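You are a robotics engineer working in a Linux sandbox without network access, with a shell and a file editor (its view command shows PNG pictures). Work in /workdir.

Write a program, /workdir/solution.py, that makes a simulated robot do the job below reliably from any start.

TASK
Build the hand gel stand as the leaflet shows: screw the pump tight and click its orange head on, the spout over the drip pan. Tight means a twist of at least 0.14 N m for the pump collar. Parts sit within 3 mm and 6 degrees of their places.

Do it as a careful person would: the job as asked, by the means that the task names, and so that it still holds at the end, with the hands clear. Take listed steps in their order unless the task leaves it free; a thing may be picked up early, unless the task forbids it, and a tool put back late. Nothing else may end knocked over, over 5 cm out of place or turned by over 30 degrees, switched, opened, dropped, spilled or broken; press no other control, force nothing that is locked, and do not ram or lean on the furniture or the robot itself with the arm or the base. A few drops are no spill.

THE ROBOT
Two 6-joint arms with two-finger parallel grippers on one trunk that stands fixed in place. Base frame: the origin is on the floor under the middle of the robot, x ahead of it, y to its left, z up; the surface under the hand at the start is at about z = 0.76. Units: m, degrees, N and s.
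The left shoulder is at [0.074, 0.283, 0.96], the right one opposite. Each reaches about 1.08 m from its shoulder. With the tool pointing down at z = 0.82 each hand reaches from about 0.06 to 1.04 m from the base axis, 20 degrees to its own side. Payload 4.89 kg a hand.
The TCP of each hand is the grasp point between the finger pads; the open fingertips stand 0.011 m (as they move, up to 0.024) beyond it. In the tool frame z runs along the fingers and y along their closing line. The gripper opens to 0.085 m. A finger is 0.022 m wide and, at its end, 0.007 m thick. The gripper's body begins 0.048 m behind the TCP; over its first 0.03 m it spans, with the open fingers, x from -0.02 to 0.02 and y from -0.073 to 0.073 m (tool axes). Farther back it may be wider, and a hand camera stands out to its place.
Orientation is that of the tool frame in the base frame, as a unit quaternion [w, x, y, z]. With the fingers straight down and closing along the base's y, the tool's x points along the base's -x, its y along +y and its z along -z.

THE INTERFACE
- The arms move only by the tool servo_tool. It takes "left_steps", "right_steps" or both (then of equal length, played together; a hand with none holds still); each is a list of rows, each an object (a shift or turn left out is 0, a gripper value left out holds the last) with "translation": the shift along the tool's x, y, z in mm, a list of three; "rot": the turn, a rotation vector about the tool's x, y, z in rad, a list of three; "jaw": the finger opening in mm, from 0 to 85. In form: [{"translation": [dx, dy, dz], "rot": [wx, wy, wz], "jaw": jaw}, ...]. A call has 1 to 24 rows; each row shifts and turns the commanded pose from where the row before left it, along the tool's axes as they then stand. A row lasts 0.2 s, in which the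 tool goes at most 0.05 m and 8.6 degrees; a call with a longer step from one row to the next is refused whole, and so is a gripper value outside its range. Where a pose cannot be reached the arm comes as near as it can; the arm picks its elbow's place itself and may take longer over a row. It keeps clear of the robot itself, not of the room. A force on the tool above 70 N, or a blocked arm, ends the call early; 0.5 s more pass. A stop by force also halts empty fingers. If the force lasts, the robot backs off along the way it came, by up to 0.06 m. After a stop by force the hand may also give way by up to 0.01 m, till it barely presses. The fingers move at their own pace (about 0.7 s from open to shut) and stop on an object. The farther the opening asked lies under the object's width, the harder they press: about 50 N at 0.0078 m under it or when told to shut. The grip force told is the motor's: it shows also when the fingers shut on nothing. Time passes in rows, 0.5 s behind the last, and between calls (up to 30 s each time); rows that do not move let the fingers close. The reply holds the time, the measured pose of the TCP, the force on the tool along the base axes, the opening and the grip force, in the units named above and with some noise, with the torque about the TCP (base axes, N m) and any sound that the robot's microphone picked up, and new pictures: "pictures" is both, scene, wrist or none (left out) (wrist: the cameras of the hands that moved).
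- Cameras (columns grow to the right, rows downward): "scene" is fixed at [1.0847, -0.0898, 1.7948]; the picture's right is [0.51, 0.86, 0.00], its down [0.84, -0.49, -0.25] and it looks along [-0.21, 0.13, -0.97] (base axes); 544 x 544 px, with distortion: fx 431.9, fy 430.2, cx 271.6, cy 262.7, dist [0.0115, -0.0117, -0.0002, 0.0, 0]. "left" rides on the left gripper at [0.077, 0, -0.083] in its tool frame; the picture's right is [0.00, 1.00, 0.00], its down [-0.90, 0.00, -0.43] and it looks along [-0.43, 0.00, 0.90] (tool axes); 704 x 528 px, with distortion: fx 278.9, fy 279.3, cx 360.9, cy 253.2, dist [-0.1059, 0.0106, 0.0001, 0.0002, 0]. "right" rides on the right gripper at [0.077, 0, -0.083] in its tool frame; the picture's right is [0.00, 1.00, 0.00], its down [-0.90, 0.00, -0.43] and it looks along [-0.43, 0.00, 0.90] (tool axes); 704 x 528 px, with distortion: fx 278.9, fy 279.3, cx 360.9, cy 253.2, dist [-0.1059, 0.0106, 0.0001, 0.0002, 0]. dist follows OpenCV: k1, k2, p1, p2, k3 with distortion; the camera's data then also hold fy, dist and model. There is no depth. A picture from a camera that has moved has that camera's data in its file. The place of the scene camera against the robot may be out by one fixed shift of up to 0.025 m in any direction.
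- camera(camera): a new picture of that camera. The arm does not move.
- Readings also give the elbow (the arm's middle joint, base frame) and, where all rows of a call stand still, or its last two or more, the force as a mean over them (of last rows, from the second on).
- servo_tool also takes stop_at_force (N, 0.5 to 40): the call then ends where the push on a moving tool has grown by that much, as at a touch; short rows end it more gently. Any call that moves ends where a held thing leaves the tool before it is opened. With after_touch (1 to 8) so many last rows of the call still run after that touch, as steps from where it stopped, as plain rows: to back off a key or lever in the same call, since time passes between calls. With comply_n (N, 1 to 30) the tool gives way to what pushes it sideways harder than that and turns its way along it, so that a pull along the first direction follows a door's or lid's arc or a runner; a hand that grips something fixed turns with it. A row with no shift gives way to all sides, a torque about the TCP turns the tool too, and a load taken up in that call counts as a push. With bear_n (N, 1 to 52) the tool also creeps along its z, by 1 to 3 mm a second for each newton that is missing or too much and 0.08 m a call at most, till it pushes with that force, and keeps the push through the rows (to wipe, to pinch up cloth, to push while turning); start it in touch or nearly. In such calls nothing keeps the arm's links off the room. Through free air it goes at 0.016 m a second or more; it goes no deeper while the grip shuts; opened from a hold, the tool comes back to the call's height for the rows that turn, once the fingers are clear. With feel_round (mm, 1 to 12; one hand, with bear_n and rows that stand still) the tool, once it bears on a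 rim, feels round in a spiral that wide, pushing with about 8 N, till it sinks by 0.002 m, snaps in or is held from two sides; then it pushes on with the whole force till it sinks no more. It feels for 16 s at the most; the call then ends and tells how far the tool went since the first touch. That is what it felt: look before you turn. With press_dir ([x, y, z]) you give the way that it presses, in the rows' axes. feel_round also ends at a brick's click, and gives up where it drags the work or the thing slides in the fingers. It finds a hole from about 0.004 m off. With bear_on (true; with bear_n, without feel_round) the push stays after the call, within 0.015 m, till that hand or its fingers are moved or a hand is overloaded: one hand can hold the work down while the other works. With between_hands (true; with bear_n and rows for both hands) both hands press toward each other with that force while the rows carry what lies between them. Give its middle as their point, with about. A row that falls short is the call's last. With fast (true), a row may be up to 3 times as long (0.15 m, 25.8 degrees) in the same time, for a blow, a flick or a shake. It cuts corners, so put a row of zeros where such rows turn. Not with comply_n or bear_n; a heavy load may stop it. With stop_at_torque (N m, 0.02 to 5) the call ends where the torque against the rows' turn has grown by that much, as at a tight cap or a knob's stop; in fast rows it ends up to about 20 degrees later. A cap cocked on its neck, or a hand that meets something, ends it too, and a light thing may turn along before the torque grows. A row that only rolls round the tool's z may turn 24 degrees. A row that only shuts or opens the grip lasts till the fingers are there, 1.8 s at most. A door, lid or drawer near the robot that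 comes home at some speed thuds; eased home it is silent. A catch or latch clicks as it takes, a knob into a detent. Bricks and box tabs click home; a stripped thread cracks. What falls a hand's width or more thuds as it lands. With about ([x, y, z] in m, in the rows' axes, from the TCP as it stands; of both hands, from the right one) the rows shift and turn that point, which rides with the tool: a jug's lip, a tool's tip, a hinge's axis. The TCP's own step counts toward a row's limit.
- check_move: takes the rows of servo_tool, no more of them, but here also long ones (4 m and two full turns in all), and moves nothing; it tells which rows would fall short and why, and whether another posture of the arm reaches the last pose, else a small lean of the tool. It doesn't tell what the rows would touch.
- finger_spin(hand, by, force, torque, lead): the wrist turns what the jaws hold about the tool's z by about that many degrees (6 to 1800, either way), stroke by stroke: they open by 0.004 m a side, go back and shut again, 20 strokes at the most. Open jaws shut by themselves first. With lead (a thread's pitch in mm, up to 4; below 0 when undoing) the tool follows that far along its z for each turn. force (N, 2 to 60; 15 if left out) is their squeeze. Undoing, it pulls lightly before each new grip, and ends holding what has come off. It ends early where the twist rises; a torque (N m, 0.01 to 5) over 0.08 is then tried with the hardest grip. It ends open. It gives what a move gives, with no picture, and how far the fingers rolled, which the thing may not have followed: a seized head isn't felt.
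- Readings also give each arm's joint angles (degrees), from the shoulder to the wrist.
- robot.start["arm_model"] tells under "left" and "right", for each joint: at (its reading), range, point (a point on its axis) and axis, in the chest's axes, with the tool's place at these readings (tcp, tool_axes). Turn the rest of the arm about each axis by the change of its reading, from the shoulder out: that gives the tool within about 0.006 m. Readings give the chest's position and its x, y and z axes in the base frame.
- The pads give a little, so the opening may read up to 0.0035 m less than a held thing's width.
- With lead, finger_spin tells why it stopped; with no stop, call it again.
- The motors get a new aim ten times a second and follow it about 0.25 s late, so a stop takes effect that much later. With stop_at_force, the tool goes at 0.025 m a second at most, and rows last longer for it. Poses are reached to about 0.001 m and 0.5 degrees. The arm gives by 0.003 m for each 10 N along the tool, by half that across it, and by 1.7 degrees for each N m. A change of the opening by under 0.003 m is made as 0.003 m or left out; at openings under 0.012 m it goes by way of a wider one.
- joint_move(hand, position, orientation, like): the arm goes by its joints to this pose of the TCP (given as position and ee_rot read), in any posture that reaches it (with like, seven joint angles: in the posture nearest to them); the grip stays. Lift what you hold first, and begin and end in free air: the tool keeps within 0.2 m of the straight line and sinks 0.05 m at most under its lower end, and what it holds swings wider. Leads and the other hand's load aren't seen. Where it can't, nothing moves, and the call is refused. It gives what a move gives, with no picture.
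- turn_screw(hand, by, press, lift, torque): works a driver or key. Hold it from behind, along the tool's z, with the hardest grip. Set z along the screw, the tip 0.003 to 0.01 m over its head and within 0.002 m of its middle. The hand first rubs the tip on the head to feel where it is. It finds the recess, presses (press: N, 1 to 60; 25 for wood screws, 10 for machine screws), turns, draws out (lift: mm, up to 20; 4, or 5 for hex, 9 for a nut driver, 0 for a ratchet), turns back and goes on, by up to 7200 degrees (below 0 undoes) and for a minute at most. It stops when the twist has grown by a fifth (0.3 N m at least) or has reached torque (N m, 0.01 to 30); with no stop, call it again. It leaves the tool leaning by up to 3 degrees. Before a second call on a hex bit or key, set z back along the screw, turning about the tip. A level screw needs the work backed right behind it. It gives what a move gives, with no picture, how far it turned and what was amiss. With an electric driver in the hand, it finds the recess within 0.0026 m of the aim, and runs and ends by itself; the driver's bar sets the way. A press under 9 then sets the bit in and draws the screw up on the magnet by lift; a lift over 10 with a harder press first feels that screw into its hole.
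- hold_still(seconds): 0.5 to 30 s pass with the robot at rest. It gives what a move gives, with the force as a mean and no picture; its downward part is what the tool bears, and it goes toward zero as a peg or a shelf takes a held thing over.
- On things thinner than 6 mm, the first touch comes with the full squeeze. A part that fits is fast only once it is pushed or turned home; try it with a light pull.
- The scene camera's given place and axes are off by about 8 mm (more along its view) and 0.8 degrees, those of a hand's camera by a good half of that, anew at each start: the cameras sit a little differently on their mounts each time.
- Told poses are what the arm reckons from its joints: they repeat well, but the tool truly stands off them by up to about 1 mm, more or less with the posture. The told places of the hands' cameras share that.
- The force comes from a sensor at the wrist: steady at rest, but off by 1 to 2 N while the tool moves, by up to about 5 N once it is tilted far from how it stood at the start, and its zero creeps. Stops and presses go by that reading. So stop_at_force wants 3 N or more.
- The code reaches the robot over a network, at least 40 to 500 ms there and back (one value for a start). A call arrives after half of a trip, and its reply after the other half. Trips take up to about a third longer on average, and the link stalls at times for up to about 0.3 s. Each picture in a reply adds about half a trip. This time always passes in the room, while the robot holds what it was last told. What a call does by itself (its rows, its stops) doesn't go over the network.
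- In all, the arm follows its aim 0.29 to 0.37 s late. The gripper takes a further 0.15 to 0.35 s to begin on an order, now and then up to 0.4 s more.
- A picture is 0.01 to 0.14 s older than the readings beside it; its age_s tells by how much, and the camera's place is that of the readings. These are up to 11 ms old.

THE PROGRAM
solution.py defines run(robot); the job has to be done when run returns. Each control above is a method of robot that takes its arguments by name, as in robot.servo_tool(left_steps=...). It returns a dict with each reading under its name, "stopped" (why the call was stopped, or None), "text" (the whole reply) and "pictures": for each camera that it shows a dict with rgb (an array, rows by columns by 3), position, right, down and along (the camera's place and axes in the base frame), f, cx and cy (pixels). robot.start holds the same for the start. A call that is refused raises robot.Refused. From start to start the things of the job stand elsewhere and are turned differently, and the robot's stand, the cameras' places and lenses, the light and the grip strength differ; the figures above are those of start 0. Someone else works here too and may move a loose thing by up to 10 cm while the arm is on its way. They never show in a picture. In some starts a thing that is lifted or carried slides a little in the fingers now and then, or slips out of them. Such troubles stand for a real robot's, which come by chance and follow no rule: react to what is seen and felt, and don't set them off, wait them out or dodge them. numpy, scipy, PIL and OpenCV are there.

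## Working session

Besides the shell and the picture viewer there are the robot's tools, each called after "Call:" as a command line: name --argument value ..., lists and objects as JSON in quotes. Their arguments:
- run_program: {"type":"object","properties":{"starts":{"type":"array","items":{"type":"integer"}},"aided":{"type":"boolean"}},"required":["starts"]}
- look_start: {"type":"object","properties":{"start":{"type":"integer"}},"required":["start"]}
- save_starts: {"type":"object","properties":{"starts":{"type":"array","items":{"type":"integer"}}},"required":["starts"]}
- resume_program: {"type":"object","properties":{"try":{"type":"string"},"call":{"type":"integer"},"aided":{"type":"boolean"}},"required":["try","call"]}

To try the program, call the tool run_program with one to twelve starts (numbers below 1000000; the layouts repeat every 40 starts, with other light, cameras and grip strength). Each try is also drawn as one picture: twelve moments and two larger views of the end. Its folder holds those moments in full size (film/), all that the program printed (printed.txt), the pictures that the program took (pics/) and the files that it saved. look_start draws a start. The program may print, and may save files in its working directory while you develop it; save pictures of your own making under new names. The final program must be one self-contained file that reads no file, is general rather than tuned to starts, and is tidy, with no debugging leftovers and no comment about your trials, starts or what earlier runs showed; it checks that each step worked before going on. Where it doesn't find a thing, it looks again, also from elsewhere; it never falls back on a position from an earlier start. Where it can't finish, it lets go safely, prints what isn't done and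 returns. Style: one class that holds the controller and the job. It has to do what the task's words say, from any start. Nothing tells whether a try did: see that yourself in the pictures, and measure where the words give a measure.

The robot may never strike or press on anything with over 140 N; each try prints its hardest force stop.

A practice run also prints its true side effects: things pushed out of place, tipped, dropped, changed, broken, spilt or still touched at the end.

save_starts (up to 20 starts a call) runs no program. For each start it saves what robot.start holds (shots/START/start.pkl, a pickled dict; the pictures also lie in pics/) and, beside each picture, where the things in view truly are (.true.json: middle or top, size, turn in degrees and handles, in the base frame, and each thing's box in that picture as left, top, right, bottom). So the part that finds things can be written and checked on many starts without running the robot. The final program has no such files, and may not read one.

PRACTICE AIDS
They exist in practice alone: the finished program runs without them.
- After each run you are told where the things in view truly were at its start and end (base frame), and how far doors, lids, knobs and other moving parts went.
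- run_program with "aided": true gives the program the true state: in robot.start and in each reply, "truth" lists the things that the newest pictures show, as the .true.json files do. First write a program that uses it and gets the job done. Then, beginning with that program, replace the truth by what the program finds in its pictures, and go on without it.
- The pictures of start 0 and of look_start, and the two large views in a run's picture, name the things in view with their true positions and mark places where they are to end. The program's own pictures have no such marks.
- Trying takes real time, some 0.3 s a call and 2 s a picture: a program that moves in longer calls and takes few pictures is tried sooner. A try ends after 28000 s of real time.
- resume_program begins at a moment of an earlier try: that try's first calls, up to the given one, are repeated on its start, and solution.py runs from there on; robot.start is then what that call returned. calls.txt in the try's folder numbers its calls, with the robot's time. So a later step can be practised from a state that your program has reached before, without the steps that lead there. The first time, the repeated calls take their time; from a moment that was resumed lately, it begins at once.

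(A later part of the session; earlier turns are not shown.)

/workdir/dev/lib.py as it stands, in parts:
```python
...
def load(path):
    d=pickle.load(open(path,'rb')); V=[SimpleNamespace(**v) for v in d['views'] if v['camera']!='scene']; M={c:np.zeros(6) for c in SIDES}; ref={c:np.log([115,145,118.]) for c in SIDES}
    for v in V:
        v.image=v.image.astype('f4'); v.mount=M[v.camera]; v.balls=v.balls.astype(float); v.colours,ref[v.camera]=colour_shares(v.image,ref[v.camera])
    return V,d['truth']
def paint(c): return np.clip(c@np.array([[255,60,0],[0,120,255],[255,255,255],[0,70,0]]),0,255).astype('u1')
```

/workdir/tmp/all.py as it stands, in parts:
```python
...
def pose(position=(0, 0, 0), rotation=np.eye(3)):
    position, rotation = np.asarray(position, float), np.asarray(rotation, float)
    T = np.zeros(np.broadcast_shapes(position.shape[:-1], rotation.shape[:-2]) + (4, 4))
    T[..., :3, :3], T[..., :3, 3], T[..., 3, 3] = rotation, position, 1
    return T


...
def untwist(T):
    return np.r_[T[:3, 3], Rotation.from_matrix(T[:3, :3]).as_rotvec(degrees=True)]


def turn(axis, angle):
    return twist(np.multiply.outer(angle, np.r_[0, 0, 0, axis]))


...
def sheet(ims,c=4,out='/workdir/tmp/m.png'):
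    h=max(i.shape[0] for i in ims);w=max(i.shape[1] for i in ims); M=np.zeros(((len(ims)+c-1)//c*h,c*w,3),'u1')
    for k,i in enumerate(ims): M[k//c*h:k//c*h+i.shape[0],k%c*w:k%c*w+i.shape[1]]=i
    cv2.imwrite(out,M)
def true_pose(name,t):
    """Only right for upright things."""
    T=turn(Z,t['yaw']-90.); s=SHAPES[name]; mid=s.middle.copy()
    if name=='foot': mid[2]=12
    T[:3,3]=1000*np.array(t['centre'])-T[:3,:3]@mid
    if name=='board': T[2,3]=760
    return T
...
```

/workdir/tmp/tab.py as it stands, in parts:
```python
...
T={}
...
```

```bash
cd /workdir; cat src/c_fit.py src/d_find.py
```

```text
# ---------------------------------------------------------------------------------------------------- pictures
def make_view(camera, picture, mount, balls):
    """A picture with its camera.  The mount, shared by all views of a camera, corrects the camera's told place."""
    u, _, v = np.linalg.svd(np.c_[picture['right'], picture['down'], picture['along']])
    return SimpleNamespace(camera=camera, image=np.asarray(picture['rgb'], np.float32), mount=mount, balls=balls,
                           told=pose(1000 * np.array(picture['position']), u @ v), lens=picture['dist'],
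                           focus=np.array([picture['f'], picture['fy']]),
                           middle=np.array([picture['cx'], picture['cy']]), colours=None)


def eye_of(view):
    return view.told @ twist(view.mount)


def project(view, points):
    """Pixels of points in the camera's frame."""
    flat = points[..., :2] / np.maximum(points[..., 2:], 1)
    square = np.minimum(flat[..., :1] ** 2 + flat[..., 1:] ** 2, 4)
    return flat * (1 + view.lens[0] * square + view.lens[1] * square ** 2) * view.focus + view.middle


def sample(image, pixels, blend=cv2.INTER_LINEAR):
    flat = np.asarray(pixels, np.float32).reshape(-1, 2)
    padded = np.zeros((len(flat) // 512 + 1, 512, 2), np.float32)
    padded.reshape(-1, 2)[:len(flat)] = flat
    values = cv2.remap(image, padded, None, blend, borderMode=cv2.BORDER_REPLICATE)
    return values.reshape((-1,) + image.shape[2:])[:len(flat)].reshape(pixels.shape[:-1] + image.shape[2:])


def in_sight(view, points, obstacles=()):
    """Which points the view shows: inside the picture, and hidden neither by the robot nor by the obstacles."""
    camera = eye_of(view)
    eye = camera[:3, 3]
    pixels = project(view, apply(inv(camera), points))
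    seen = ((pixels > 6) & (pixels < np.array(view.image.shape[1::-1]) - 7)).all(1)
    seen &= (points - eye) @ camera[:3, 2] > 20
    if not seen.any():
        return seen
    way, length = unit(points[seen] - eye), norm(points[seen] - eye, axis=1)
    axis = unit(way.mean(0))
    spread = angle_between(way, axis).max()

    def in_cone(centres, radii):
        far = norm(centres - eye, axis=-1)
        wide = np.degrees(np.arcsin(np.minimum(radii / far, 1)))
        return (far - radii < length.max()) & ((angle_between(centres - eye, axis) < spread + wide) | (far < radii))

    balls = view.balls[in_cone(view.balls[:, :3], view.balls[:, 3] + 1)]
    balls = balls[(balls[:, :3] - eye) @ camera[:3, 2] > balls[:, 3]]
    along = np.minimum(way @ (balls[:, :3] - eye).T, length[:, None] + 2)
    miss = norm(balls[:, :3] - eye, axis=1) ** 2 - 2 * along * (way @ (balls[:, :3] - eye).T) + along ** 2
    free = (miss > (balls[:, 3] + 1) ** 2).all(1)
    for shape, T in obstacles:
        if in_cone(apply(T, shape.middle), shape.radius):
            free &= ~hidden(shape, apply(inv(T), eye), apply(inv(T), points[seen]))
    seen[seen] = free
    return seen


def outline(view, shape, T, obstacles):
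    """The edge points of a shape that a view shows, in the shape's frame, with their pixels' normals and weights."""
    to_camera = inv(eye_of(view)) @ T
    eye = inv(to_camera)[:3, 3]
    points, ways = [shape.edge], [shape.edge_way]
    for k in np.flatnonzero(shape.round & shape.solid):
        x, y, _ = eye - shape.centre[k]
        radius, _, half = shape.half[k]
        if np.hypot(x, y) > 1.2 * radius:
            for a in np.arctan2(y, x) + np.array([-1, 1]) * np.arccos(radius / np.hypot(x, y)):
                heights = np.linspace(-half, half, int(half) + 2)[1:-1]
                points.append(shape.centre[k] + lattice(radius * np.cos(a), radius * np.sin(a), heights))
                ways.append(np.tile(Z, (len(heights), 1)))
    points, ways = np.concatenate(points), np.concatenate(ways)
    keep = ~hidden(shape, eye, points)
    keep[keep] = in_sight(view, apply(T, points[keep]), obstacles)
    points, ways = points[keep], ways[keep]
    along = project(view, apply(to_camera, points + ways)) - project(view, apply(to_camera, points))
    return points, unit(along)[:, ::-1] * (1, -1), np.minimum(norm(along, axis=1), 1.5)


def nearest_edges(view, pixels, normals, span):
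    """For each pixel the way along its normal to the best edge within the span, and how plain that edge is."""
    offsets = np.arange(-span - 2, span + 2.01, 0.5)
    line = pixels[:, None] + offsets[:, None] * normals[:, None]
    profile = sum(sample(view.image, line + aside * normals[:, None, ::-1] * (1, -1), cv2.INTER_CUBIC)
                  for aside in (-1.5, 0, 1.5)) / 3
    slope = 2 * norm(gaussian_filter1d(profile, 1.2, axis=1, order=1), axis=2)
    before, at, after, offsets = slope[:, 3:-5], slope[:, 4:-4], slope[:, 5:-3], offsets[4:-4]
    score = np.where((at >= before) & (at > after), np.sqrt(at) * np.exp(-(offsets / span) ** 2), 0)
    best = np.arange(len(pixels)), score.argmax(1)
    fine = 0.25 * (before - after)[best] / np.minimum((before - 2 * at + after)[best], -1e-6)
    faint = 2.5 + profile.mean((1, 2)) / 25
    return offsets[best[1]] + np.clip(fine, -0.5, 0.5), np.minimum(at[best] / faint, 1) ** 2 * (score[best] > 0)


def guess(shape, T, doubt, frame=None):
    """A shape at a pose that may be off by the doubt: three shifts and three turns in the frame."""
    frame = pose(apply(T, shape.middle)) if frame is None else frame
    return SimpleNamespace(shape=shape, pose=T, frame=frame, doubt=np.array(doubt, float), match=0.0, seen=0.0)


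def fit_edges(guesses, views, obstacles, spans=(5, 3, 2, 2), calibrate=False):
    """Moves the guesses, and on request the cameras' mounts, till their edges lie on those in the pictures.
    Each guess is told how much edge was in sight (seen) and what share of that was found (match)."""
    mounts = {view.camera: view.mount for view in views} if calibrate else {}
    doubts = [g.doubt for g in guesses] + [(0.3, 0.3, 0.3, 0.04, 0.04, 0.04)] * len(views)
    doubts += [(12, 12, 15, 0.8, 0.8, 0.8) if name == 'scene' else (4, 4, 8, 0.5, 0.5, 0.5) for name in mounts]
    spread = np.diag(np.ravel(doubts) ** 2)
    for j, view in enumerate(views, len(guesses)):  # blurred, bevelled edges leave a small thing's distance in doubt
        first = guesses[0].shape
        way = apply(inv(eye_of(view)) @ guesses[0].pose, first.middle) * 0.4 / np.median(first.high - first.low)
        spread[6 * j:6 * j + 3, 6 * j:6 * j + 3] += np.outer(way, way)
    prior = inv(spread)
    state = np.zeros((len(doubts), 6))
    state[len(guesses) + len(views):] = np.reshape(list(mounts.values()), (-1, 6))
    starts = [inv(g.frame) @ g.pose for g in guesses]
    for span in spans:
        found = []
        for (i, g), (j, view) in itertools.product(enumerate(guesses), enumerate(views, len(guesses))):
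            others = obstacles + [(o.shape, o.pose) for o in guesses if o is not g]
            points, normals, weights = outline(view, g.shape, g.pose, others)
            if len(points):
                pixels = project(view, apply(inv(eye_of(view) @ twist(state[j])) @ g.pose, points))
                offsets, plain = nearest_edges(view, pixels, normals, span)
                found.append((i, j, view, points, normals, pixels + offsets[:, None] * normals, weights, plain))
        for _ in range(3):
            matrix, pull, tally = prior.copy(), prior @ state.ravel(), np.zeros((len(guesses), 2))
            for i, j, view, points, normals, targets, weights, plain in found:
                g, camera = guesses[i], eye_of(view) @ twist(state[j])
                seen = apply(inv(camera) @ g.pose, points)
                misses = ((project(view, seen + np.r_[[0 * X], np.eye(3) / 10][:, None]) - targets) * normals).sum(-1)
                miss, slope = misses[0], 10 * (misses[1:] - misses[0]).T
                push = slope @ camera[:3, :3].T @ g.frame[:3, :3]
                lever = apply(inv(g.frame) @ g.pose, points)
                by_camera = -np.c_[slope, np.radians(np.cross(seen, slope))]
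                blocks = {i: np.c_[push, np.radians(np.cross(lever, push))], j: by_camera}
                if calibrate:
                    blocks[len(guesses) + len(views) + list(mounts).index(view.camera)] = by_camera
                jacobian = np.hstack(list(blocks.values()))
                index = np.concatenate([6 * k + np.arange(6) for k in blocks])
                trust = weights * plain / (1 + (miss / (0.3 * span)) ** 2) ** 2 * min(1.0, 300 / weights.sum())
                matrix[np.ix_(index, index)] += jacobian.T @ (jacobian * trust[:, None])
                pull[index] += jacobian.T @ (trust * miss)
                tally[i] += weights @ (plain * np.exp(-miss ** 2)), weights.sum()
            state -= np.linalg.solve(matrix, pull).reshape(-1, 6)
            for g, start, step, (match, seen) in zip(guesses, starts, state, tally):
                g.pose, g.match, g.seen = g.frame @ twist(step) @ start, match / max(seen, 1), seen
            for mount, step in zip(mounts.values(), state[len(guesses) + len(views):]):
                mount[:] = step


def soft(value, width):
    return 0.5 + 0.5 * np.tanh(value / width)


def colour_shares(image, reference):
    """How navy, orange, white and green each pixel is, judged against the green of the board.
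    Returns that green too; the reference stands in for it where the picture shows little of the board."""
    light = np.log(cv2.GaussianBlur(image, (0, 0), 0.8) + 6)
    red, blue = light[..., 0] - light[..., 1], light[..., 2] - light[..., 1]
    board = (red < -0.08) & (blue < 0) & (red + blue < -0.22) & (light[..., 1] > 3.8)
    if board.mean() > 0.02:
        reference = np.median(light[board], axis=0)
    light = light - reference.astype(np.float32)
    red, blue, bright = light[..., 0] - light[..., 1], light[..., 2] - light[..., 1], light.mean(2)
    glow = light[..., 0] + red  # an orange part differs from the wooden table mostly by being brighter
    around_ = cv2.medianBlur(np.clip(128 + 50 * glow[::4, ::4], 0, 255).astype(np.uint8), 27)
    glow = glow - (cv2.resize(around_.astype(np.float32), glow.shape[::-1]) - 128) / 50
    navy = soft(blue - 0.5 * red - 0.24, 0.07)
    orange = soft(red - 0.45, 0.06) * soft(glow - 0.2, 0.12)
    white = soft(red + blue - 0.16, 0.07) * soft(0.22 - abs(red - blue), 0.07) * soft(bright + 0.45, 0.2)
    green = soft(0.14 - np.hypot(red, blue), 0.04) * soft(bright + 1.1, 0.2)
    return np.dstack([navy, orange, white, green]), reference


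def colour_room(views, low, high, step, obstacles):
    """For each cell of a box, how surely the views show each colour there."""
    counts = np.ceil((np.array(high) - low) / step / 4).astype(int)
    cells, coarse = (np.moveaxis(np.indices(counts * k), 0, -1).astype(np.float32) for k in (4, 1))
    cells, coarse = low + step * cells, (low + step * (4 * coarse + 1.5)).reshape(-1, 3)
    total, weight = np.zeros(cells.shape[:3] + (4,), np.float32), np.full(cells.shape[:3], 0.3, np.float32)
    for view in views:
        near = in_sight(view, coarse, obstacles) * np.minimum(350 / norm(coarse - view.told[:3, 3], axis=1), 1.4) ** 2
        near = np.kron(near.reshape(counts), np.ones((4, 4, 4))).astype(np.float32)
        seen = near > 0
        total[seen] += near[seen, None] * sample(view.colours, project(view, apply(inv(eye_of(view)), cells[seen])))
        weight += near
    return SimpleNamespace(low=np.array(low), step=step, shares=(total / weight[..., None]) ** 2)


def probes_of(shape, colour, margin):
    """Points just under a shape's coloured skin and just outside it, with weights that add up to 1 and -1."""
    mine = shape.skin_colour == colour
    inner, outer = (shape.skin - shape.normal)[mine], (shape.skin + margin * shape.normal)[mine]
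    outer = outer[~inside(shape, outer) & ~inside(shape, outer + margin * shape.normal[mine][:len(outer)] * 0)]
    inner, outer = (np.random.default_rng(0).permutation(points)[:160] for points in (inner, outer))
    return np.r_[inner, outer], np.r_[np.full(len(inner), 1 / len(inner)), np.full(len(outer), -1 / len(outer))]


def search_colours(room, shape, colour, turns, spots, count, margin=7):
    """The poses, of the turns at the spots, in which a shape best fills a patch of its colour; best first."""
    shares, (points, weights) = room.shares[..., colour], probes_of(shape, colour, margin)
    pad = int((shape.radius + margin) / room.step) + 3
    padded = np.pad(shares, ((pad, pad), (pad, pad), (2 * pad, 2 * pad)))
    strides = np.array(padded.strides) // padded.itemsize
    first = (np.round((spots - room.low) / room.step).astype(int) + (pad, pad, 2 * pad)) @ strides
    scores = np.array([padded.ravel()[first[:, None] + np.round(apply(T, points) / room.step).astype(int) @ strides]
                       @ weights for T in turns])
    found = []
    for _ in range(count):
        k, at = np.unravel_index(scores.argmax(), scores.shape)
        found.append((scores[k, at], pose(spots[at]) @ turns[k]))
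        alike = abs(turns[:, :3, :3] - turns[k, :3, :3]).max((1, 2)) < 0.7
        scores[np.ix_(alike, norm(spots - spots[at], axis=1) < shape.radius / 2)] = -1
    return found


def resting(shape, up, yaws):
    """Turns of a shape that lies on the origin's level with this direction up, its middle over the origin."""
    T = upright(up)
    T = pose(-apply(T, shape.middle) * (1, 1, 0) - apply(T, shape.edge)[:, 2].min() * Z) @ T
    return turn(Z, np.asarray(yaws, float)) @ T


def find_board(views):
    """The poses of the board and the foot on it, with how well they match the pictures; measures the cameras too."""
    room = colour_room(views, (250, -700, TABLE + BOARD), (1300, 700, TABLE + BOARD + 1), 5, [])
    green = cv2.morphologyEx((room.shares[:, :, 0, GREEN] > 0.25).astype(np.uint8), cv2.MORPH_OPEN, np.ones((4, 4)))
    patches = cv2.findContours(green, cv2.RETR_EXTERNAL, cv2.CHAIN_APPROX_SIMPLE)[0]
    if not patches:
        return None
    largest = max(cv2.contourArea(patch) for patch in patches)
    (y, x), (wide, high), angle = cv2.minAreaRect(np.concatenate([p for p in patches if cv2.contourArea(p) > largest / 8]))
    tries = []
    for flip in (0, 180):
        T = pose((room.low[0] + 5 * x, room.low[1] + 5 * y, TABLE)) @ turn(Z, flip - angle + 90 * (high > wide))
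        guesses = [guess(SHAPES['board'], T, (10, 10, 0.2, 0.05, 0.05, 2)),
                   guess(SHAPES['foot'], T @ pose((-50, 0, BOARD)), (8, 8, 0.2, 0.05, 0.05, 3))]
        for view in views:
            view.mount[:] = 0
        fit_edges(guesses, views, [], (12, 8, 5, 3, 2, 2), calibrate=True)
        tries.append((guesses, [view.mount.copy() for view in views]))
    guesses, mounts = max(tries, key=lambda tried: sum(g.match for g in tried[0]))
    for view, mount in zip(views, mounts):
        view.mount[:] = mount
    print([[round(g.match,2) for g in t[0]] for t in tries])
    return guesses


def find_leaflet(views, board):
    """The leaflet leans back behind the board."""
    shape = SHAPES['leaflet']
    spots = apply(board, lattice(np.arange(-420, -150, 8), np.arange(-320, 321, 8), 0))
    room = colour_room(views, spots.min(0) - (200, 230, 0), spots.max(0) + (200, 230, 290), 8, [])
    turns = pose(rotation=board[:3, :3]) @ turn(Z, np.arange(-24, 25, 4.0)) @ turn(Y, -27)
    guesses = []
    for score, T in search_colours(room, shape, WHITE, turns, spots, 2, margin=35):
        guesses.append(guess(shape, T, (15, 15, 1, 0.3, 0.3, 4)))
        fit_edges(guesses[-1:], views, [], (14, 10, 6, 4, 3))
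        print('leaflet',round(score,2),untwist(inv(board)@T).round(),untwist(inv(board)@guesses[-1].pose).round(1),round(guesses[-1].match,2))
    return max(guesses, key=lambda g: g.match)
```

```bash
cd /workdir; cat src/m_move.py src/n_look.py src/p_plan.py
```

```text
# --------------------------------------------------------------------------------------------------------- job
STAND_OFF = 50.0
LIFT = 45.0


class GelStand:
    """The controller and the job.  A step that fails raises RuntimeError."""

    def __init__(self, robot):
        self.robot, self.state = robot, dict(robot.start)
        self.mounts = {camera: np.zeros(6) for camera in ('scene', 'left', 'right')}
        self.grasps = {name: make_grasps(name) for name in PARTS}
        self.lenses = robot.start['pictures']
        self.aim = {side: self.tool(side) for side in SIDES}
        self.things = {}
        self.unseen = 1030.0
        self.built = []
        self.held = None
        self.random = np.random.default_rng(0)

    # ------------------------------------------------------------------------------------------------ readings
    def command(self, control, **arguments):
        reply = getattr(self.robot, control)(**arguments)
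        self.state = reply
        return reply

    def tool(self, side):
        rotation = Rotation.from_quat(np.roll(self.state[side + '_ee_rot'], -1)).as_matrix()
        return pose(1000 * np.array(self.state[side + '_position']), rotation)

    def angles(self, side):
        return np.delete(self.state[side + '_joint angles'], 2)

    def gap(self, side):
        return float(np.clip(1000 * self.state[side + '_finger_gap'], 0, 85))

    def force(self, side):
        return np.array(self.state.get(side + '_mean force') or self.state[side + '_wrist_force'])

    def load(self, side):
        """Balls that cover the hand and what it holds, in the tool frame."""
        balls = hand_balls(self.gap(side))
        if self.held and self.held.side == side:
            return np.r_[balls, carry(self.held.pose, SHAPES[self.held.name].balls)]
        return balls

    def scenery(self, *without):
        """The known things, as (shape, pose), with the held one where it is now."""
        things = dict(self.things)
        if self.held:
            things[self.held.name] = self.tool(self.held.side) @ self.held.pose
        return [(SHAPES[name], T) for name, T in things.items() if name not in without]

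    def obstacles(self, side, *without):
        """All that an arm has to keep clear of."""
        found = [(SHAPES[name], T) for name, T in self.things.items() if name not in without]
        found += [(SHAPES[room], self.things[name])
                  for name, room in (('board', 'beside'), ('leaflet', 'leaflet room')) if name in self.things]
        found += [(SHAPES['unseen room'], pose(self.unseen * Z))] if self.unseen else []
        return found + [(SHAPES['hand room'], self.tool(other)) for other in SIDES if other != side]

    # -------------------------------------------------------------------------------------------------- motion
    def follow(self, side, path, jaw=None, rest=3, **options):
        """Moves the tool through poses, a row for each, and lets it come to rest.  Tells what stopped it."""
        rows, aims = [], [self.aim[side]]
        for goal in path:
            step = untwist(inv(aims[-1]) @ goal)
            shift, rot = step[:3].round(1), np.radians(step[3:]).round(3)
            rows.append({'translation': shift.tolist(), 'rot': rot.tolist()})
            aims.append(aims[-1] @ twist(np.r_[shift, np.degrees(rot)]))
        rows, aims = rows + [{} for _ in range(rest)], aims + aims[-1:] * rest
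        if jaw is not None:
            rows[0]['jaw'] = float(jaw)
        for first in range(0, len(rows), 24):
            stopped = self.command('servo_tool', **{side + '_steps': rows[first:first + 24]}, **options)['stopped']
            played = aims[first:first + 25]
            self.aim[side] = played[-1]
            if stopped:
                fine = np.concatenate([between(a, b, np.linspace(0, 1, 20)) for a, b in zip(played, played[1:])])
                misses = apply(fine, 30 * np.eye(3)) - apply(self.tool(side), 30 * np.eye(3))
                self.aim[side] = fine[norm(misses, axis=(1, 2)).argmin()]
                return stopped
        return None

    def line(self, side, goal, step=20.0, **options):
        length, angle = apart(self.aim[side], goal)
        count = int(max(length / step, angle / 6)) + 1
        return self.follow(side, between(self.aim[side], goal, np.arange(1, count + 1) / count), **options)

    def settle(self, side, within=0.8):
        """In free air: takes out what the tool stands off its aim."""
        goal = self.aim[side]
        for _ in range(2):
            length, angle = apart(self.tool(side), goal)
            if length > within or angle > 0.6:
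                self.aim[side] = self.tool(side) if angle > 0.6 else pose(self.tool(side)[:3, 3], goal[:3, :3])
                self.line(side, goal)

    def set_jaw(self, side, opening):
        self.follow(side, [], jaw=opening, rest=3)

    def route(self, side, goal):
        """A free way for the arm to a tool pose: straight pieces in joint space, by way of higher poses."""
        ends = np.array([self.tool(side), goal])
        inward = unit((np.array([60, -420 * SIDES[side], 0]) - ends[:, :3, 3]) * (1, 1, 0))
        vias = [pose(up * Z + back * inward) @ ends for up in (50, 110, 190, 280) for back in (0, 120)]
        vias += [ends @ pose(-60 * Z), pose(lattice((450, 650), (-250, 0, 250), 1200)) @ DOWN]
        nodes = np.r_[[self.angles(side), joints(side, goal)], joints(side, np.concatenate(vias))]
        if np.isnan(nodes[1, 0]):
            raise RuntimeError('a pose is out of reach')
        balls, obstacles = self.load(side), self.obstacles(side)

        def probe(q):
            tools, arm = forward(side, q)
            return tools, clearance(np.concatenate([carry(tools, balls), arm], 1), obstacles).min(1)

        at_ends = probe(nodes[:2])[1]
        for wanted, extra in ((22, 0), (12, 20), (5, 40)):
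            strays = nodes[self.random.integers(0, 2, extra)] + self.random.normal(0, 1, (extra, 6)) * (15, 12, 15, 30, 25, 60)
            q = np.r_[nodes, np.clip(strays - (0, 12, 0, 0, 0, 0), JOINT_LOW, JOINT_HIGH)]
            q = q[~np.isnan(q[:, 0])]
            q = q[(probe(q)[1] > wanted) | (np.arange(len(q)) < 2)]
            lengths = norm((q[:, None] - q) * (2, 2, 1.5, 1, 1, 0.5), axis=2) + 8
            pieces = {}
            while True:
                total, before = dijkstra(lengths, indices=0, return_predecessors=True)
                if np.isinf(total[1]):
                    break
                way = [1]
                while way[0]:
                    way.insert(0, before[way[0]])
                for a, b in zip(way, way[1:]):
                    if (a, b) not in pieces:
                        count = int(abs((q[a] - q[b]) * (1, 1, 0.8, 0.5, 0.5, 0.3)).max() / 0.6) + 2
                        tools, room = pieces[a, b] = probe(np.linspace(q[a], q[b], count))
                        away = norm(tools[:, None, :3, 3] - ends[:, :3, 3], axis=2)
                        if (room < np.minimum((at_ends - 1.5 + 0.15 * away).min(1), wanted)).any():
                            lengths[a, b] = lengths[b, a] = np.inf
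                            break
                else:
                    return [pieces[pair] for pair in zip(way, way[1:])]
        raise RuntimeError('no free way for the arm')

    def travel(self, side, goal, jaw=None):
        """Takes the tool to a pose along a free way, the slower the nearer it comes to things."""
        path = []
        for tools, room in self.route(side, goal):
            steps = inv(tools[:-1]) @ tools[1:]
            turned = np.degrees(Rotation.from_matrix(steps[:, :3, :3]).magnitude())
            pace = np.clip(room[1:] / 30, 0.3, 1)
            effort = np.r_[0, np.cumsum(np.maximum(norm(steps[:, :3, 3], axis=1) / 42, turned / 7.5) / pace + 1e-6)]
            marks = np.interp(np.linspace(0, effort[-1], int(effort[-1]) + 2)[1:], effort, np.arange(len(tools)))
            for mark in marks:
                k = min(int(mark), len(steps) - 1)
                path.append(between(tools[k], tools[k + 1], mark - k))
            path.append(tools[-1])
        stopped = self.follow(side, path, jaw, rest=2)
        if stopped or max(apart(self.tool(side), goal)) > 12:
            self.aim[side] = self.tool(side)
            raise RuntimeError(f'the {side} arm did not get through: {stopped}')
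        self.settle(side, 1.5)

    def park(self, side):
        goal = pose((400, -560 * SIDES[side], 1200)) @ DOWN
        if apart(self.tool(side), goal)[0] > 20:
            self.travel(side, goal)

    def use(self, side):
        """Gives an arm the room above the table."""
        for other in SIDES:
            if other != side:
                self.park(other)

    # -------------------------------------------------------------------------------------------------- looking
    def view_of(self, camera, picture):
        balls = [np.r_[carry(self.tool(side), hand_balls(self.gap(side))),
                       forward(side, self.angles(side))[1]] for side in SIDES]
        return make_view(camera, picture, self.mounts[camera], np.concatenate(balls))

    def look(self, camera):
        return self.view_of(camera, self.robot.camera(camera=camera)['pictures'][camera])

    def best_view(self, side, tools, points, normals, taken):
        """Of these tool poses the one that best shows a surface, and from a side that it was not seen from."""
        balls, scenery = self.load(side), self.scenery()
        tools = tools[tools[:, 2, 2] < -0.1]
        room = room_for(side, tools, balls, self.obstacles(side)).min(1)
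        tools = tools[room > min(20, max(room.max(initial=0) - 3, 4))]
        if not len(tools):
            return None
        cameras = tools @ CAMERA
        ways = cameras[:, None, :3, 3] - points
        worth, ways = np.maximum((ways * normals).sum(2), 0) / norm(ways, axis=2) ** 2, unit(ways)
        ease = np.exp(-abs((joints(side, tools) - self.angles(side)) * (1, 1, 1, 1, 1, 0.5)).max(1) / 400
                      - (angle_between(tools[:, :3, 2], -Z) / 100) ** 2)
        for view in taken:
            aside = norm(ways - unit(view.told[:3, 3] - points), axis=2)
            worth *= np.where(in_sight(view, points, scenery), np.clip(aside, 0.15, 0.75), 1)
            ease *= np.where(view.camera == side, 0.9 + 0.1 * norm(cameras[:, :3, 0] - view.told[:3, 0], axis=1), 1)
        view = self.view_of(side, self.lenses[side])
        pixels = project(view, apply(inv(cameras), points)) - view.middle
        order = np.argsort(-ease * (worth * (abs(pixels + (0, 95)) < (270, 135)).all(2)).sum(1))[:40]
        merits = []
        for k in order:
            view.told, view.balls = cameras[k], carry(tools[k], balls)
            merits.append(ease[k] * worth[k] @ in_sight(view, points, scenery))
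        return tools[order[np.argmax(merits)]] if max(merits) > 0 else None

    def photograph(self, side, tools, points, normals, count, taken=()):
        """Takes pictures of a surface from several of these tool poses."""
        self.use(side)
        some, views = self.random.permutation(len(points))[:250], list(taken)
        for _ in range(count):
            goal = self.best_view(side, tools, points[some], normals[some], views)
            if goal is not None:
                self.travel(side, goal)
                views.append(self.look(side))
        return views

    def scan(self, points, count, distance, views=()):
        """Takes pictures of a stretch of the table with both hands."""
        for side in SIDES:
            tools = self.random.permutation(around(self.random.permutation(points)[:40], distance))[:5000]
            views = self.photograph(side, tools, points, Z + 0 * points, count, views)
        return views

    def inspect(self, side, name, count, distances=(190, 250), taken=()):
        """Takes close pictures of a thing from several sides."""
        shape, T = SHAPES[name], self.things[name]
        tools = np.concatenate([around([apply(T, shape.middle)], distance) for distance in distances])
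        return self.photograph(side, tools, apply(T, shape.skin + shape.normal), shape.normal @ T[:3, :3].T, count, taken)

    # ------------------------------------------------------------------------------------------------ planning
    def seat(self, name):
        return self.things['foot'] @ PARTS[name].seat

    def rate(self, name, T, rise):
        """What each grasp of a part at this pose costs each arm, and the tool poses that go with the costs."""
        grasps = self.grasps[name]
        tools = (T @ PARTS[name].same)[:, None] @ grasps.tool
        costs, chosen = [], []
        for side in SIDES:
            obstacles = self.obstacles(side, name)
            room = np.where(((tools[..., 2, 2] < 0.05) & (abs(tools[..., 2, 1]) < 0.45))[..., None], (12.0, 30.0), 0)
            for width in np.unique(grasps.width):
                shut, wide = hand_balls(width), hand_balls(opening_for(width))
                checks = [(0, 0, shut), (0, 0, wide), (0, STAND_OFF, wide), (0, STAND_OFF / 2, wide)]
                checks += [(up, 0, shut) for up in np.arange(rise + LIFT, 5, -22)]
                for up, back, balls in checks:
                    open_ = (room > (1.8, 4)).all(-1) & (grasps.width == width)
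                    room[open_] = np.minimum(room[open_], room_for(
                        side, pose(up * Z) @ tools[open_] @ pose(-back * Z), balls, obstacles))
            q = joints(side, tools)
            cost = (angle_between(tools[..., :3, 2], -Z) / 40) ** 2 + ((6, 16) / np.maximum(room, 0.1)).sum(-1)
            cost += (25 / q[..., 2]) ** 2 + ((q[..., 4] - 90) / 65) ** 4 + (q[..., 5] / 170) ** 4
            cost = np.where((room > (1.8, 4)).all(-1), cost, np.inf)
            costs.append(cost.min(0))
            chosen.append(tools[cost.argmin(0), np.arange(cost.shape[1])])
        return SimpleNamespace(cost=np.array(costs), tool=np.array(chosen))

    def resting_places(self, name):
        """Free poses on the board in which to put a part down and take it anew."""
        shape, board, others = SHAPES[name], self.things['board'], self.scenery(name)
        spots = apply(board, lattice(np.linspace(-100, 100, 7), np.linspace(-285, 285, 16), BOARD))
        rings = np.multiply.outer(np.arange(10, 130, 12), turn(Z, np.arange(0, 360, 12.0))[:, :3, 0])
        probes = spots[:, None, None] + rings + 15 * Z
        free = clearance(np.pad(probes, [(0, 0)] * 3 + [(0, 1)]), others).min(2) > 13
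        merit = np.cumprod(free, 1).sum(1) - norm(spots[:, :2] - (700, 0), axis=1) / 120
        places = []
        for _ in range(3):
            spot = spots[merit.argmax()]
            merit[norm(spots - spot, axis=1) < 130] = -np.inf
            for up, yaw in itertools.product(PARTS[name].rests, range(0, 360, 45)):
                T = turn(Z, yaw) @ upright(up)
                T = pose(spot - apply(T, shape.middle) * (1, 1, 0) - apply(T, shape.edge)[:, 2].min() * Z) @ T
                if clearance(carry(pose(15 * Z) @ T, shape.balls), others).min() > 10:
                    places.append(T)
        return places

    def plan(self, name):
        """The next leg of a part's way to its seat: the arm, the grasp, and the pose in which to let go."""
        nodes = [self.rate(name, self.things[name], 0), self.rate(name, self.seat(name), PARTS[name].rise)]
        strain = self.grasps[name].strain
        if (nodes[0].cost + nodes[1].cost + strain).min() > 22:
            nodes += [self.rate(name, T, 0) for T in self.resting_places(name)]
        legs = {(a, b): nodes[a].cost + nodes[b].cost + strain * (1 if b == 1 else 0.3)
                for a in range(len(nodes)) for b in range(1, len(nodes))}
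        lengths = np.full((len(nodes), len(nodes)), np.inf)
        for pair, costs in legs.items():
            lengths[pair] = costs.min() + 6
        total, before = dijkstra(lengths, indices=0, return_predecessors=True)
        if np.isinf(total[1]):
            raise RuntimeError(f'no way to take the {name} and fit it')
        stop = 1
        while before[stop]:
            stop = before[stop]
        arm, k = np.unravel_index(legs[0, stop].argmin(), legs[0, stop].shape)
        grasp = self.grasps[name].tool[k]
        return SimpleNamespace(name=name, side=list(SIDES)[arm], width=self.grasps[name].width[k], final=stop == 1,
                               start=nodes[0].tool[arm, k] @ inv(grasp), goal=nodes[stop].tool[arm, k] @ inv(grasp),
                               grasp=grasp, cost=total[1])
```

```bash
cd /workdir; cat dev/build.sh dev/lib.py dev/draw.py dev/lab.py dev/x1.py dev/x2.py tmp/t8.py tmp/tab.py; ls runs | tail -20; df -h . | tail -1; nproc; free -g
```

```text
#!/bin/bash
# build.sh [extra files...]: solution.py from src, dev files appended
cd /workdir; cat src/[a-z]_*.py "$@" > solution.py
import glob,pickle,sys,time,json
sys.path[:0]=['/workdir/dev','/workdir/tmp']
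open('/workdir/tmp/all.py','w').write(''.join(open(_f).read() for _f in sorted(glob.glob('/workdir/src/[a-z]_*.py'))+['/workdir/dev/draw.py']))
exec(compile(open('/workdir/tmp/all.py').read(),'/workdir/tmp/all.py','exec'))
np.set_printoptions(precision=2,suppress=True,linewidth=160)
def load(path):
    d=pickle.load(open(path,'rb')); V=[SimpleNamespace(**v) for v in d['views'] if v['camera']!='scene']; M={c:np.zeros(6) for c in SIDES}; ref={c:np.log([115,145,118.]) for c in SIDES}
    for v in V:
        v.image=v.image.astype('f4'); v.mount=M[v.camera]; v.balls=v.balls.astype(float); v.colours,ref[v.camera]=colour_shares(v.image,ref[v.camera])
    return V,d['truth']
def paint(c): return np.clip(c@np.array([[255,60,0],[0,120,255],[255,255,255],[0,70,0]]),0,255).astype('u1')

NAMES={'foot':'gel stand foot','pan':'drip pan','grid':'drip grid','post':'square post','cradle':'bottle cradle','sleeve':'spacer sleeve','bottle':'empty refill bottle','ring':'neck ring','pump':'pump collar','head':'pump head','sign':'hand gel sign','board':'green parts board','leaflet':'gel stand leaflet'}
def overlay(view,items,obstacles=(),size=400,focus=None,label='',margin=25,up=4):
    """items: list of (shape,T). Returns BGR crop with the model edges."""
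    U=[project(view,apply(inv(eye_of(view))@T,outline(view,s,T,list(obstacles))[0])) for s,T in items]
    A=np.concatenate([project(view,apply(inv(eye_of(view))@T,s.edge)) for s,T in (focus or items)])
    H,W=view.image.shape[:2]
    lo=np.clip(A.min(0),0,(W,H))-margin; hi=np.clip(A.max(0),0,(W,H))+margin; c=(lo+hi)/2; r=max((hi-lo).max()/2,30); k=size/(2*r)
    M=np.array([[k,0,size/2-k*c[0]],[0,k,size/2-k*c[1]]])
    im=cv2.warpAffine(view.image[...,::-1].clip(0,255).astype('u1'),M,(size,size),flags=cv2.INTER_CUBIC)
    for u,col in zip(U,itertools.cycle([(0,0,255),(0,255,255),(255,0,255),(255,255,0)])):
        for p in u@M[:,:2].T+M[:,2]: cv2.circle(im,(int(p[0]*16),int(p[1]*16)),10,col,-1,cv2.LINE_AA,4)
    cv2.putText(im,label,(3,13),cv2.FONT_HERSHEY_SIMPLEX,0.42,(0,0,0),3);cv2.putText(im,label,(3,13),cv2.FONT_HERSHEY_SIMPLEX,0.42,(255,255,255),1)
    return im
def sheet(ims,c=4,out='/workdir/tmp/m.png'):
    h=max(i.shape[0] for i in ims);w=max(i.shape[1] for i in ims); M=np.zeros(((len(ims)+c-1)//c*h,c*w,3),'u1')
    for k,i in enumerate(ims): M[k//c*h:k//c*h+i.shape[0],k%c*w:k%c*w+i.shape[1]]=i
    cv2.imwrite(out,M)
def true_pose(name,t):
    """Only right for upright things."""
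    T=turn(Z,t['yaw']-90.); s=SHAPES[name]; mid=s.middle.copy()
    if name=='foot': mid[2]=12
    T[:3,3]=1000*np.array(t['centre'])-T[:3,:3]@mid
    if name=='board': T[2,3]=760
    return T
def true_leaflet(t):
    # frame: origin at the middle of the sheet's lower edge, z up the sheet, x out of its face
    T=pose(np.r_[1000*np.array(t['centre'][:2]),760])@turn(Z,t['yaw']-90.)
    return T@pose((96.5,0,0))@turn(Y,-27.)
def rough_pose(name,t):
    if name=='leaflet': return true_leaflet(t)
    T=true_pose(name,t)
    if t['tilt']>45:
        T=turn(Z,t['yaw']-90.)@turn(Y if name=='sign' else X,float(t['tilt'])); T[:3,3]=1000*np.array(t['centre'])-T[:3,:3]@SHAPES[name].middle
    return T

import pickle,time,os,sys
np.set_printoptions(precision=2,suppress=True,linewidth=200)
class Counter:
    def __init__(s,r): s.r=r; s.n=0; s.start=r.start; s.Refused=r.Refused; s.truth={}
    def __getattr__(s,k):
        def f(**kw):
            out=getattr(s.r,k)(**kw); s.n+=1
            for t in out.get('truth') or []: s.truth[t['name']]=t
            return out
        return f
class Lab(GelStand):
    def __init__(s,robot):
        robot=Counter(robot)
        if os.path.exists('/workdir/dev/resume.txt') and robot.start['clock']>0:
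            d=pickle.load(open(open('/workdir/dev/resume.txt').read().strip(),'rb'))
            robot.n=d.pop('n'); s.__dict__.update(d); s.robot=robot; s.grasps={n:make_grasps(n) for n in PARTS}; s.resumed=True
            if 'aim' not in d: s.aim={h:s.tool(h) for h in SIDES}
        else:
            super().__init__(robot); s.resumed=False
        for t in robot.start.get('truth') or []: robot.truth[t['name']]=t
        s.ims=[]
    def mark(s,tag):
        d={k:v for k,v in s.__dict__.items() if k not in('robot','grasps','ims')}; d['n']=s.robot.n
        pickle.dump(d,open(f'state_{tag}.pkl','wb')); print('MARK',tag,'call',s.robot.n,'t',s.state['clock'])
    def err(s,name,T):
        t=s.robot.truth.get(NAMES[name])
        return None if not t else (apply(T,SHAPES[name].middle)-1000*np.array(t['centre'])).round(1)
    def show(s,view,items,label,obst=()):
        s.ims.append(overlay(view,items,obst,label=label,size=360,focus=items[:1]))
    def flush(s,n='dbg'):
        for k in range(0,len(s.ims),20): sheet(s.ims[k:k+20],5,f'{n}{k//20}.png')
    def rel(s,side,ref): return untwist(inv(pose(ref[:3,3]))@s.tool(side)@inv(pose(rotation=ref[:3,:3])))
    def log(s,side,ref,tag=''):
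        print(f'  {tag} d',s.rel(side,ref),'F',s.force(side),'M',s.state[side+'_ft_torque'],'gap',round(s.gap(side),1),s.state[side+'_finger_force'],(s.state['stopped'] or '')[:60],s.state.get('sound') or s.state.get('sounds') or '')
    def cheat(s):
        s.things={n:rough_pose(n,s.robot.truth[NAMES[n]]) for n in NAMES if NAMES[n] in s.robot.truth}
    def locate(s,side,name):
        views=s.inspect(side,name,2); e=s.err(name,s.things[name])
        if e is not None and norm(e)>5: print('CHEAT',e); s.things[name]=pose(-e)@s.things[name]
        g=guess(SHAPES[name],s.things[name],(5,5,3,6,6,6))
        fit_edges([g],views,s.scenery(name),(8,5,3,2,2)); s.things[name]=g.pose
        print('locate',name,round(g.match,2),int(g.seen),s.err(name,g.pose),'tilt',angle_between(g.pose[:3,2],Z).round(2),'z',g.pose[2,3].round(2))
        return views
    def pick(s,name,squeeze=2.5):
        leg=s.plan(name); side=leg.side; s.use(side); views=s.locate(side,name); leg=s.plan(name)
        if leg.side!=side: side=leg.side; s.use(side)
        print('leg',name,side,leg.final,leg.width,untwist(leg.grasp))
        s.set_jaw(side,opening_for(leg.width)); s.travel(side,leg.start@leg.grasp@pose(-STAND_OFF*Z))
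        v=s.look(side); g=guess(SHAPES[name],leg.start,(2,2,2,2,2,2)); fit_edges([g],views+[v],s.scenery(name),(3,2,2))
        tool=g.pose@leg.grasp
        s.line(side,tool@pose(-12*Z)); s.settle(side); s.line(side,tool,step=3,stop_at_force=6); s.log(side,tool,'at')
        
        G=inv(s.tool(side))@g.pose
        s.set_jaw(side,leg.width-squeeze);
        s.held=SimpleNamespace(side=side,name=name,pose=G); del s.things[name]
        s.line(side,pose(LIFT*Z)@s.aim[side],step=10); s.log(side,pose(LIFT*Z)@tool,'lifted')
        s.leg=leg; s.in_hand(leg)
        return leg
    def in_hand(s,leg,tag='hand'):
        side=leg.side; v=s.look(side); tool=s.tool(side)
        g=guess(SHAPES[leg.name],tool@s.held.pose,(.5,.5,.5,1,3,1),tool); fit_edges([g],[v],s.scenery(leg.name),(6,4,3,2,2))
        G=inv(tool)@g.pose; print(' ',tag,round(g.match,2),int(g.seen),'vs nominal',untwist(G@leg.grasp),'vs last',untwist(G@inv(s.held.pose))); s.held.pose=G
        s.show(v,[(g.shape,g.pose)],leg.name+' '+tag)
        return v
    def refit(s,side,mate,spot,tool,count=2):
        views=[]
        tools=pose(lattice((-50,0,50),(-50,0,50),(15,45)))@tool
        for _ in range(count):
            goal=s.best_view(side,mate,tools,views,np.array(spot,float)); s.travel(side,goal); views.append(s.look(side))
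        g=guess(SHAPES[mate],s.things[mate],(2,2,.3,2,2,2) if mate!='foot' else (2,2,.2,.05,.05,1),s.things[mate]); fit_edges([g],views,s.scenery(mate),(6,4,3,2,2))
        print('  mate',mate,round(g.match,2),int(g.seen),'moved',untwist(inv(s.things[mate])@g.pose),'vs seat',untwist(inv(s.seat(mate))@g.pose) if mate!='foot' else ''); s.things[mate]=g.pose
        for v in views: s.show(v,[(g.shape,g.pose)],'mate '+mate,s.scenery(mate))
    def let_go(s,leg):
        side=leg.side; T=s.tool(side)@s.held.pose
        s.set_jaw(side,opening_for(leg.width)); s.things[leg.name]=T; s.held=None
        s.line(side,s.aim[side]@pose(-STAND_OFF*Z),step=12)
    def check(s,side,name):
        T=s.things[name]; same=T@PARTS[name].same; s.things[name]=same[np.argmin([sum(apart(x,s.seat(name))) for x in same])]
        views=s.locate(side,name); print('  CHECK',name,untwist(inv(s.seat(name))@s.things[name])); s.show(views[0],[(SHAPES[name],s.things[name])],'check '+name,s.scenery(name))
MATES={'pan':('foot',(118,0,24)),'grid':('pan',(0,0,20)),'post':('foot',(0,0,24)),'cradle':('post',(0,0,190)),'sleeve':('post',(0,0,190)),'bottle':('cradle',(56,0,30)),'ring':('post',(0,0,190)),'pump':('bottle',(0,0,110)),'head':('pump',(0,0,40)),'sign':('post',(0,0,190))}
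def approach(J,leg):
    name,side=leg.name,leg.side; mate,spot=MATES[name]; rise=PARTS[name].rise
    twin=inv(J.seat(name))@leg.goal
    J.refit(side,mate,spot,pose((rise+10)*Z)@leg.goal@inv(J.held.pose)); J.in_hand(leg,'again')
    seat=J.seat(name) if mate=='foot' else J.things[mate]@inv(PARTS[mate].seat)@PARTS[name].seat
    tool=seat@twin@inv(J.held.pose); at=lambda h:pose(h*seat[:3,2])@tool
    J.travel(side,at(rise+20)); J.line(side,at(rise+4),step=5); J.settle(side); J.log(side,at(rise),'above')
    return at,rise
def aimed(J):
    leg=J.leg; name=leg.name; mate=MATES[name][0]; twin=inv(J.seat(name))@leg.goal
    seat=J.seat(name) if mate=='foot' else J.things[mate]@inv(PARTS[mate].seat)@PARTS[name].seat
    tool=seat@twin@inv(J.held.pose)
    return (lambda h:pose(h*seat[:3,2])@tool),PARTS[name].rise
def side_view(J,side,point,az,far=200,el=20):
    a=-np.array([np.cos(np.radians(el))*np.cos(np.radians(az)),np.cos(np.radians(el))*np.sin(np.radians(az)),np.sin(np.radians(el))])
    for sg in(1,-1):
        d=unit(sg*Z-a*(sg*Z@a)); C=pose(np.array(point)-far*a,np.c_[np.cross(d,a),d,a])@turn(X,-12)@inv(CAMERA)
        r=room_for(side,C[None],J.load(side),J.obstacles(side)); print('side view',r,joints(side,C))
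        if r.min()>10: J.travel(side,C); return
def snap(J,side,point,label,r=45):
    v=J.look(side); s=SimpleNamespace(edge=lattice((-r,r),(-r,r),(-r,r))*0.7)
    J.ims.append(overlay(v,[],focus=[(s,pose(point))],label=label,size=360,margin=0))
def _travel(s,side,goal,jaw=None):
    q0=s.angles(side)
    try: GelStand.travel(s,side,goal,jaw)
    except RuntimeError as e:
        print('TRAVEL FAIL',e,'from',q0,'want',joints(side,goal),'got',s.angles(side),'goal',goal[:3,3],'off',untwist(inv(goal)@s.tool(side)),'|',s.state['text'][-330:].replace('\n',' | ')); raise
Lab.travel=_travel
def pack(v):
    d=dict(vars(v)); d['image']=v.image.astype('u1'); d['colours']=None; d['balls']=v.balls.astype('f4'); return d
def run(robot):
    J=Lab(robot); t0=time.process_time()
    for side in SIDES: J.line(side,pose(60*Z)@J.aim[side])
    for side in SIDES: J.park(side)
    views=[J.look('scene')]
    for side,s in SIDES.items():
        J.use(side)
        for goal in (pose((640,-130*s,1190))@DOWN, pose((700,-260*s,1170))@turn(Z,90*s)@DOWN):
            J.travel(side,goal); views.append(J.look(side))
    t=J.robot.truth
    J.things['board']=B=true_pose('board',t[NAMES['board']]) if NAMES['board'] in t else true_pose('foot',t[NAMES['foot']])@pose((50,0,-10.5))
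    if NAMES['leaflet'] in t: J.things['leaflet']=true_leaflet(t[NAMES['leaflet']]); J.unseen=970
    else: print('NO LEAFLET')
    views=J.scan(apply(B,lattice(np.arange(-240,241,40),np.arange(-420,461,44),20)),6,330,views)
    pickle.dump(dict(views=[pack(v) for v in views],truth=J.robot.truth),open('survey.pkl','wb'))
    print('cpu',time.process_time()-t0,'calls',J.robot.n,len(J.robot.truth))
    sheet([cv2.resize(v.image[...,::-1].astype('u1'),None,fx=.55,fy=.55,interpolation=cv2.INTER_AREA)[:230] for v in views],5,'dbg0.png')
def run(robot):
    J=Lab(robot); side='left'
    J.line(side,pose((650,200,1150))@DOWN,step=40)
    def test(tag,t,r,n,rest=3):
        A=J.tool(side); want=np.linalg.matrix_power(twist(np.r_[t,np.degrees(r)]),n)
        J.command('servo_tool',left_steps=[{'translation':list(t),'rot':list(r)}]*n+[{}]*rest)
        print(tag,'want',untwist(want),'got',untwist(inv(A)@J.tool(side)),J.state['stopped'] or '')
    O=(0,0,0)
    test('20x.26',(.26,0,0),O,20); test('20x.04',(0,.04,0),O,20); test('20x.44',(0,0,.44),O,20); test('20x.66',(0,.66,0),O,20);test('20x1.37',(1.37,-1.37,0),O,20)
    test('20x.004',O,(.004,0,0),20); test('20x.0004',O,(0,0,.0014),20); test('20x.014',O,(0,0,.014),20); test('20x-.016',O,(0,0,-.016),20)
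    test('big',(10,0,-3),(0.0234,0.0345,0.1234),8); test('big',(-10,0,3),(-0.0234,-0.0345,-0.1234),8)
    for k in range(8): test('r',O,(0,0.002,0),1)
    for k in range(8): test('t',(0,0,0.25),O,1)
    for k in range(8): test('t',(0,0.25,0),O,1)
exec(open('/workdir/dev/lib.py').read())
ims=[]
for p in ('028_start26','028_start22'):
    V,t=load(f'runs/{p}/survey.pkl'); V=V[:4]; t0=time.time()
    b,f=find_board(V); print(p,time.time()-t0,untwist(inv(true_pose('board',t[NAMES['board']]))@b.pose),untwist(inv(true_pose('foot',t[NAMES['foot']]))@f.pose),V[0].mount,V[-1].mount)
    l=find_leaflet(V,b.pose); print(time.time()-t0)
    if NAMES['leaflet'] in t: print('true',untwist(inv(b.pose)@true_leaflet(t[NAMES['leaflet']])))
    ims+=[overlay(v,[(g.shape,g.pose) for g in (b,f,l)],size=480) for v in V]
sheet(ims,4)
import json,pickle,numpy as np,sys
T={}
for s in range(40):
    d={}
    for c in ['scene','left','right']:
        for t in json.load(open(f'shots/{s}/pics/000_{c}.true.json'))['things']: d[t['name']]=t
    T[s]=d
names=sorted({n for s in T for n in T[s]})
if __name__=='__main__':
  print(names)
  for n in sys.argv[1:]:
    print(n)
    for s in T:
        t=T[s].get(n)
        print(' ',s, None if t is None else (t['centre'],t.get('size'),t.get('yaw'),t.get('tilt'),t.get('foot_top_z')))
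010_start16
011_start16
012_start16
013_start16
014_start16
015_start16
016_start16
017_start16
018_start16
019_start16
020_start16
021_start16
022_start16
023_start16
024_start16
025_start1
026_start1
027_start1
028_start22
028_start26
/dev/vda        252G  2.3G   79G   3% /
2
               total        used        free      shared  buff/cache   available
Mem:               3           0           3           0           0           3
Swap:              0           0           0
```

```bash
cd /workdir; cat > tmp/t9.py <<'E'
exec(open('/workdir/dev/lib.py').read())
ims=[]
for p in ('028_start26','028_start22'):
    V,t=load(f'runs/{p}/survey.pkl'); V=V[:4]
    ims+=[cv2.resize(v.image[...,::-1].astype('u1'),None,fx=.65,fy=.65,interpolation=cv2.INTER_AREA) for v in V]
    ims+=[cv2.resize(paint(v.colours),None,fx=.65,fy=.65,interpolation=cv2.INTER_AREA) for v in V]
sheet(ims,4)
E
python tmp/t9.py && python - <<'E'
import sys; sys.path.insert(0,'/workdir/tmp')
exec(open('/workdir/dev/lib.py').read())
from tab import T
for s in range(40):
    d=T[s]; l=d.get('gel stand leaflet'); b=d.get('green parts board')
    if l and b:
        B=true_pose('board',b); print(s,b['yaw'],b['centre'],l['size'],l['tilt'],untwist(inv(B)@pose(1000*np.array(l['centre']))@turn(Z,l['yaw']-90.)).round(0))
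    else: print(s,bool(l),bool(b))
E
```

```text
0 90.0 [0.79, 0.07, 0.808] [0.42, 0.193, 0.265] 0 [-329.   54.  133.    0.    0.    1.]
1 True False
2 True False
3 False True
4 False True
5 False False
6 False True
7 False False
8 90.0 [0.74, 0.02, 0.808] [0.42, 0.193, 0.265] 0 [-298.    4.  133.    0.    0.    1.]
9 False False
10 90.0 [0.74, -0.03, 0.808] [0.42, 0.193, 0.265] 0 [-339.   55.  133.    0.    0.    1.]
11 True False
12 90.0 [0.79, 0.07, 0.808] [0.42, 0.193, 0.265] 0 [-344.   13.  133.    0.    0.    2.]
13 False True
14 True False
15 False False
16 False True
17 90.0 [0.74, -0.03, 0.808] [0.42, 0.193, 0.265] 0 [-341.   30.  133.    0.    0.    2.]
18 90.0 [0.79, -0.03, 0.808] [0.42, 0.193, 0.265] 0 [-342.  135.  133.    0.    0.    4.]
19 90.0 [0.79, 0.02, 0.808] [0.42, 0.193, 0.265] 0 [-327.  -14.  133.    0.    0.    0.]
20 90.0 [0.74, -0.03, 0.808] [0.42, 0.193, 0.265] 0 [-341.   14.  133.    0.    0.    1.]
21 True False
22 False True
23 False True
24 90.0 [0.74, -0.13, 0.808] [0.42, 0.193, 0.265] 0 [-329.  -11.  133.    0.    0.   -1.]
25 90.0 [0.79, -0.08, 0.808] [0.42, 0.193, 0.265] 0 [-315.  -72.  133.    0.    0.   -2.]
26 90.0 [0.84, 0.07, 0.808] [0.42, 0.193, 0.265] 0 [-320.   40.  133.    0.    0.    0.]
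27 False True
28 True False
29 90.0 [0.74, -0.13, 0.808] [0.42, 0.193, 0.265] 0 [-320.   40.  133.    0.    0.    0.]
30 90.0 [0.74, -0.03, 0.808] [0.42, 0.193, 0.265] 0 [-320.   40.  133.    0.    0.    0.]
31 90.0 [0.79, -0.13, 0.808] [0.42, 0.193, 0.265] 0 [-330.   24.  133.    0.    0.   -1.]
32 90.0 [0.74, -0.03, 0.808] [0.42, 0.193, 0.265] 0 [-313.  -26.  133.    0.    0.   -5.]
33 False False
34 False False
35 False True
36 False True
37 90.0 [0.74, -0.13, 0.808] [0.42, 0.193, 0.265] 0 [-328.   30.  133.    0.    0.    2.]
38 True False
39 90.0 [0.79, -0.03, 0.808] [0.42, 0.193, 0.265] 0 [-345.   56.  133.    0.    0.    3.]
```

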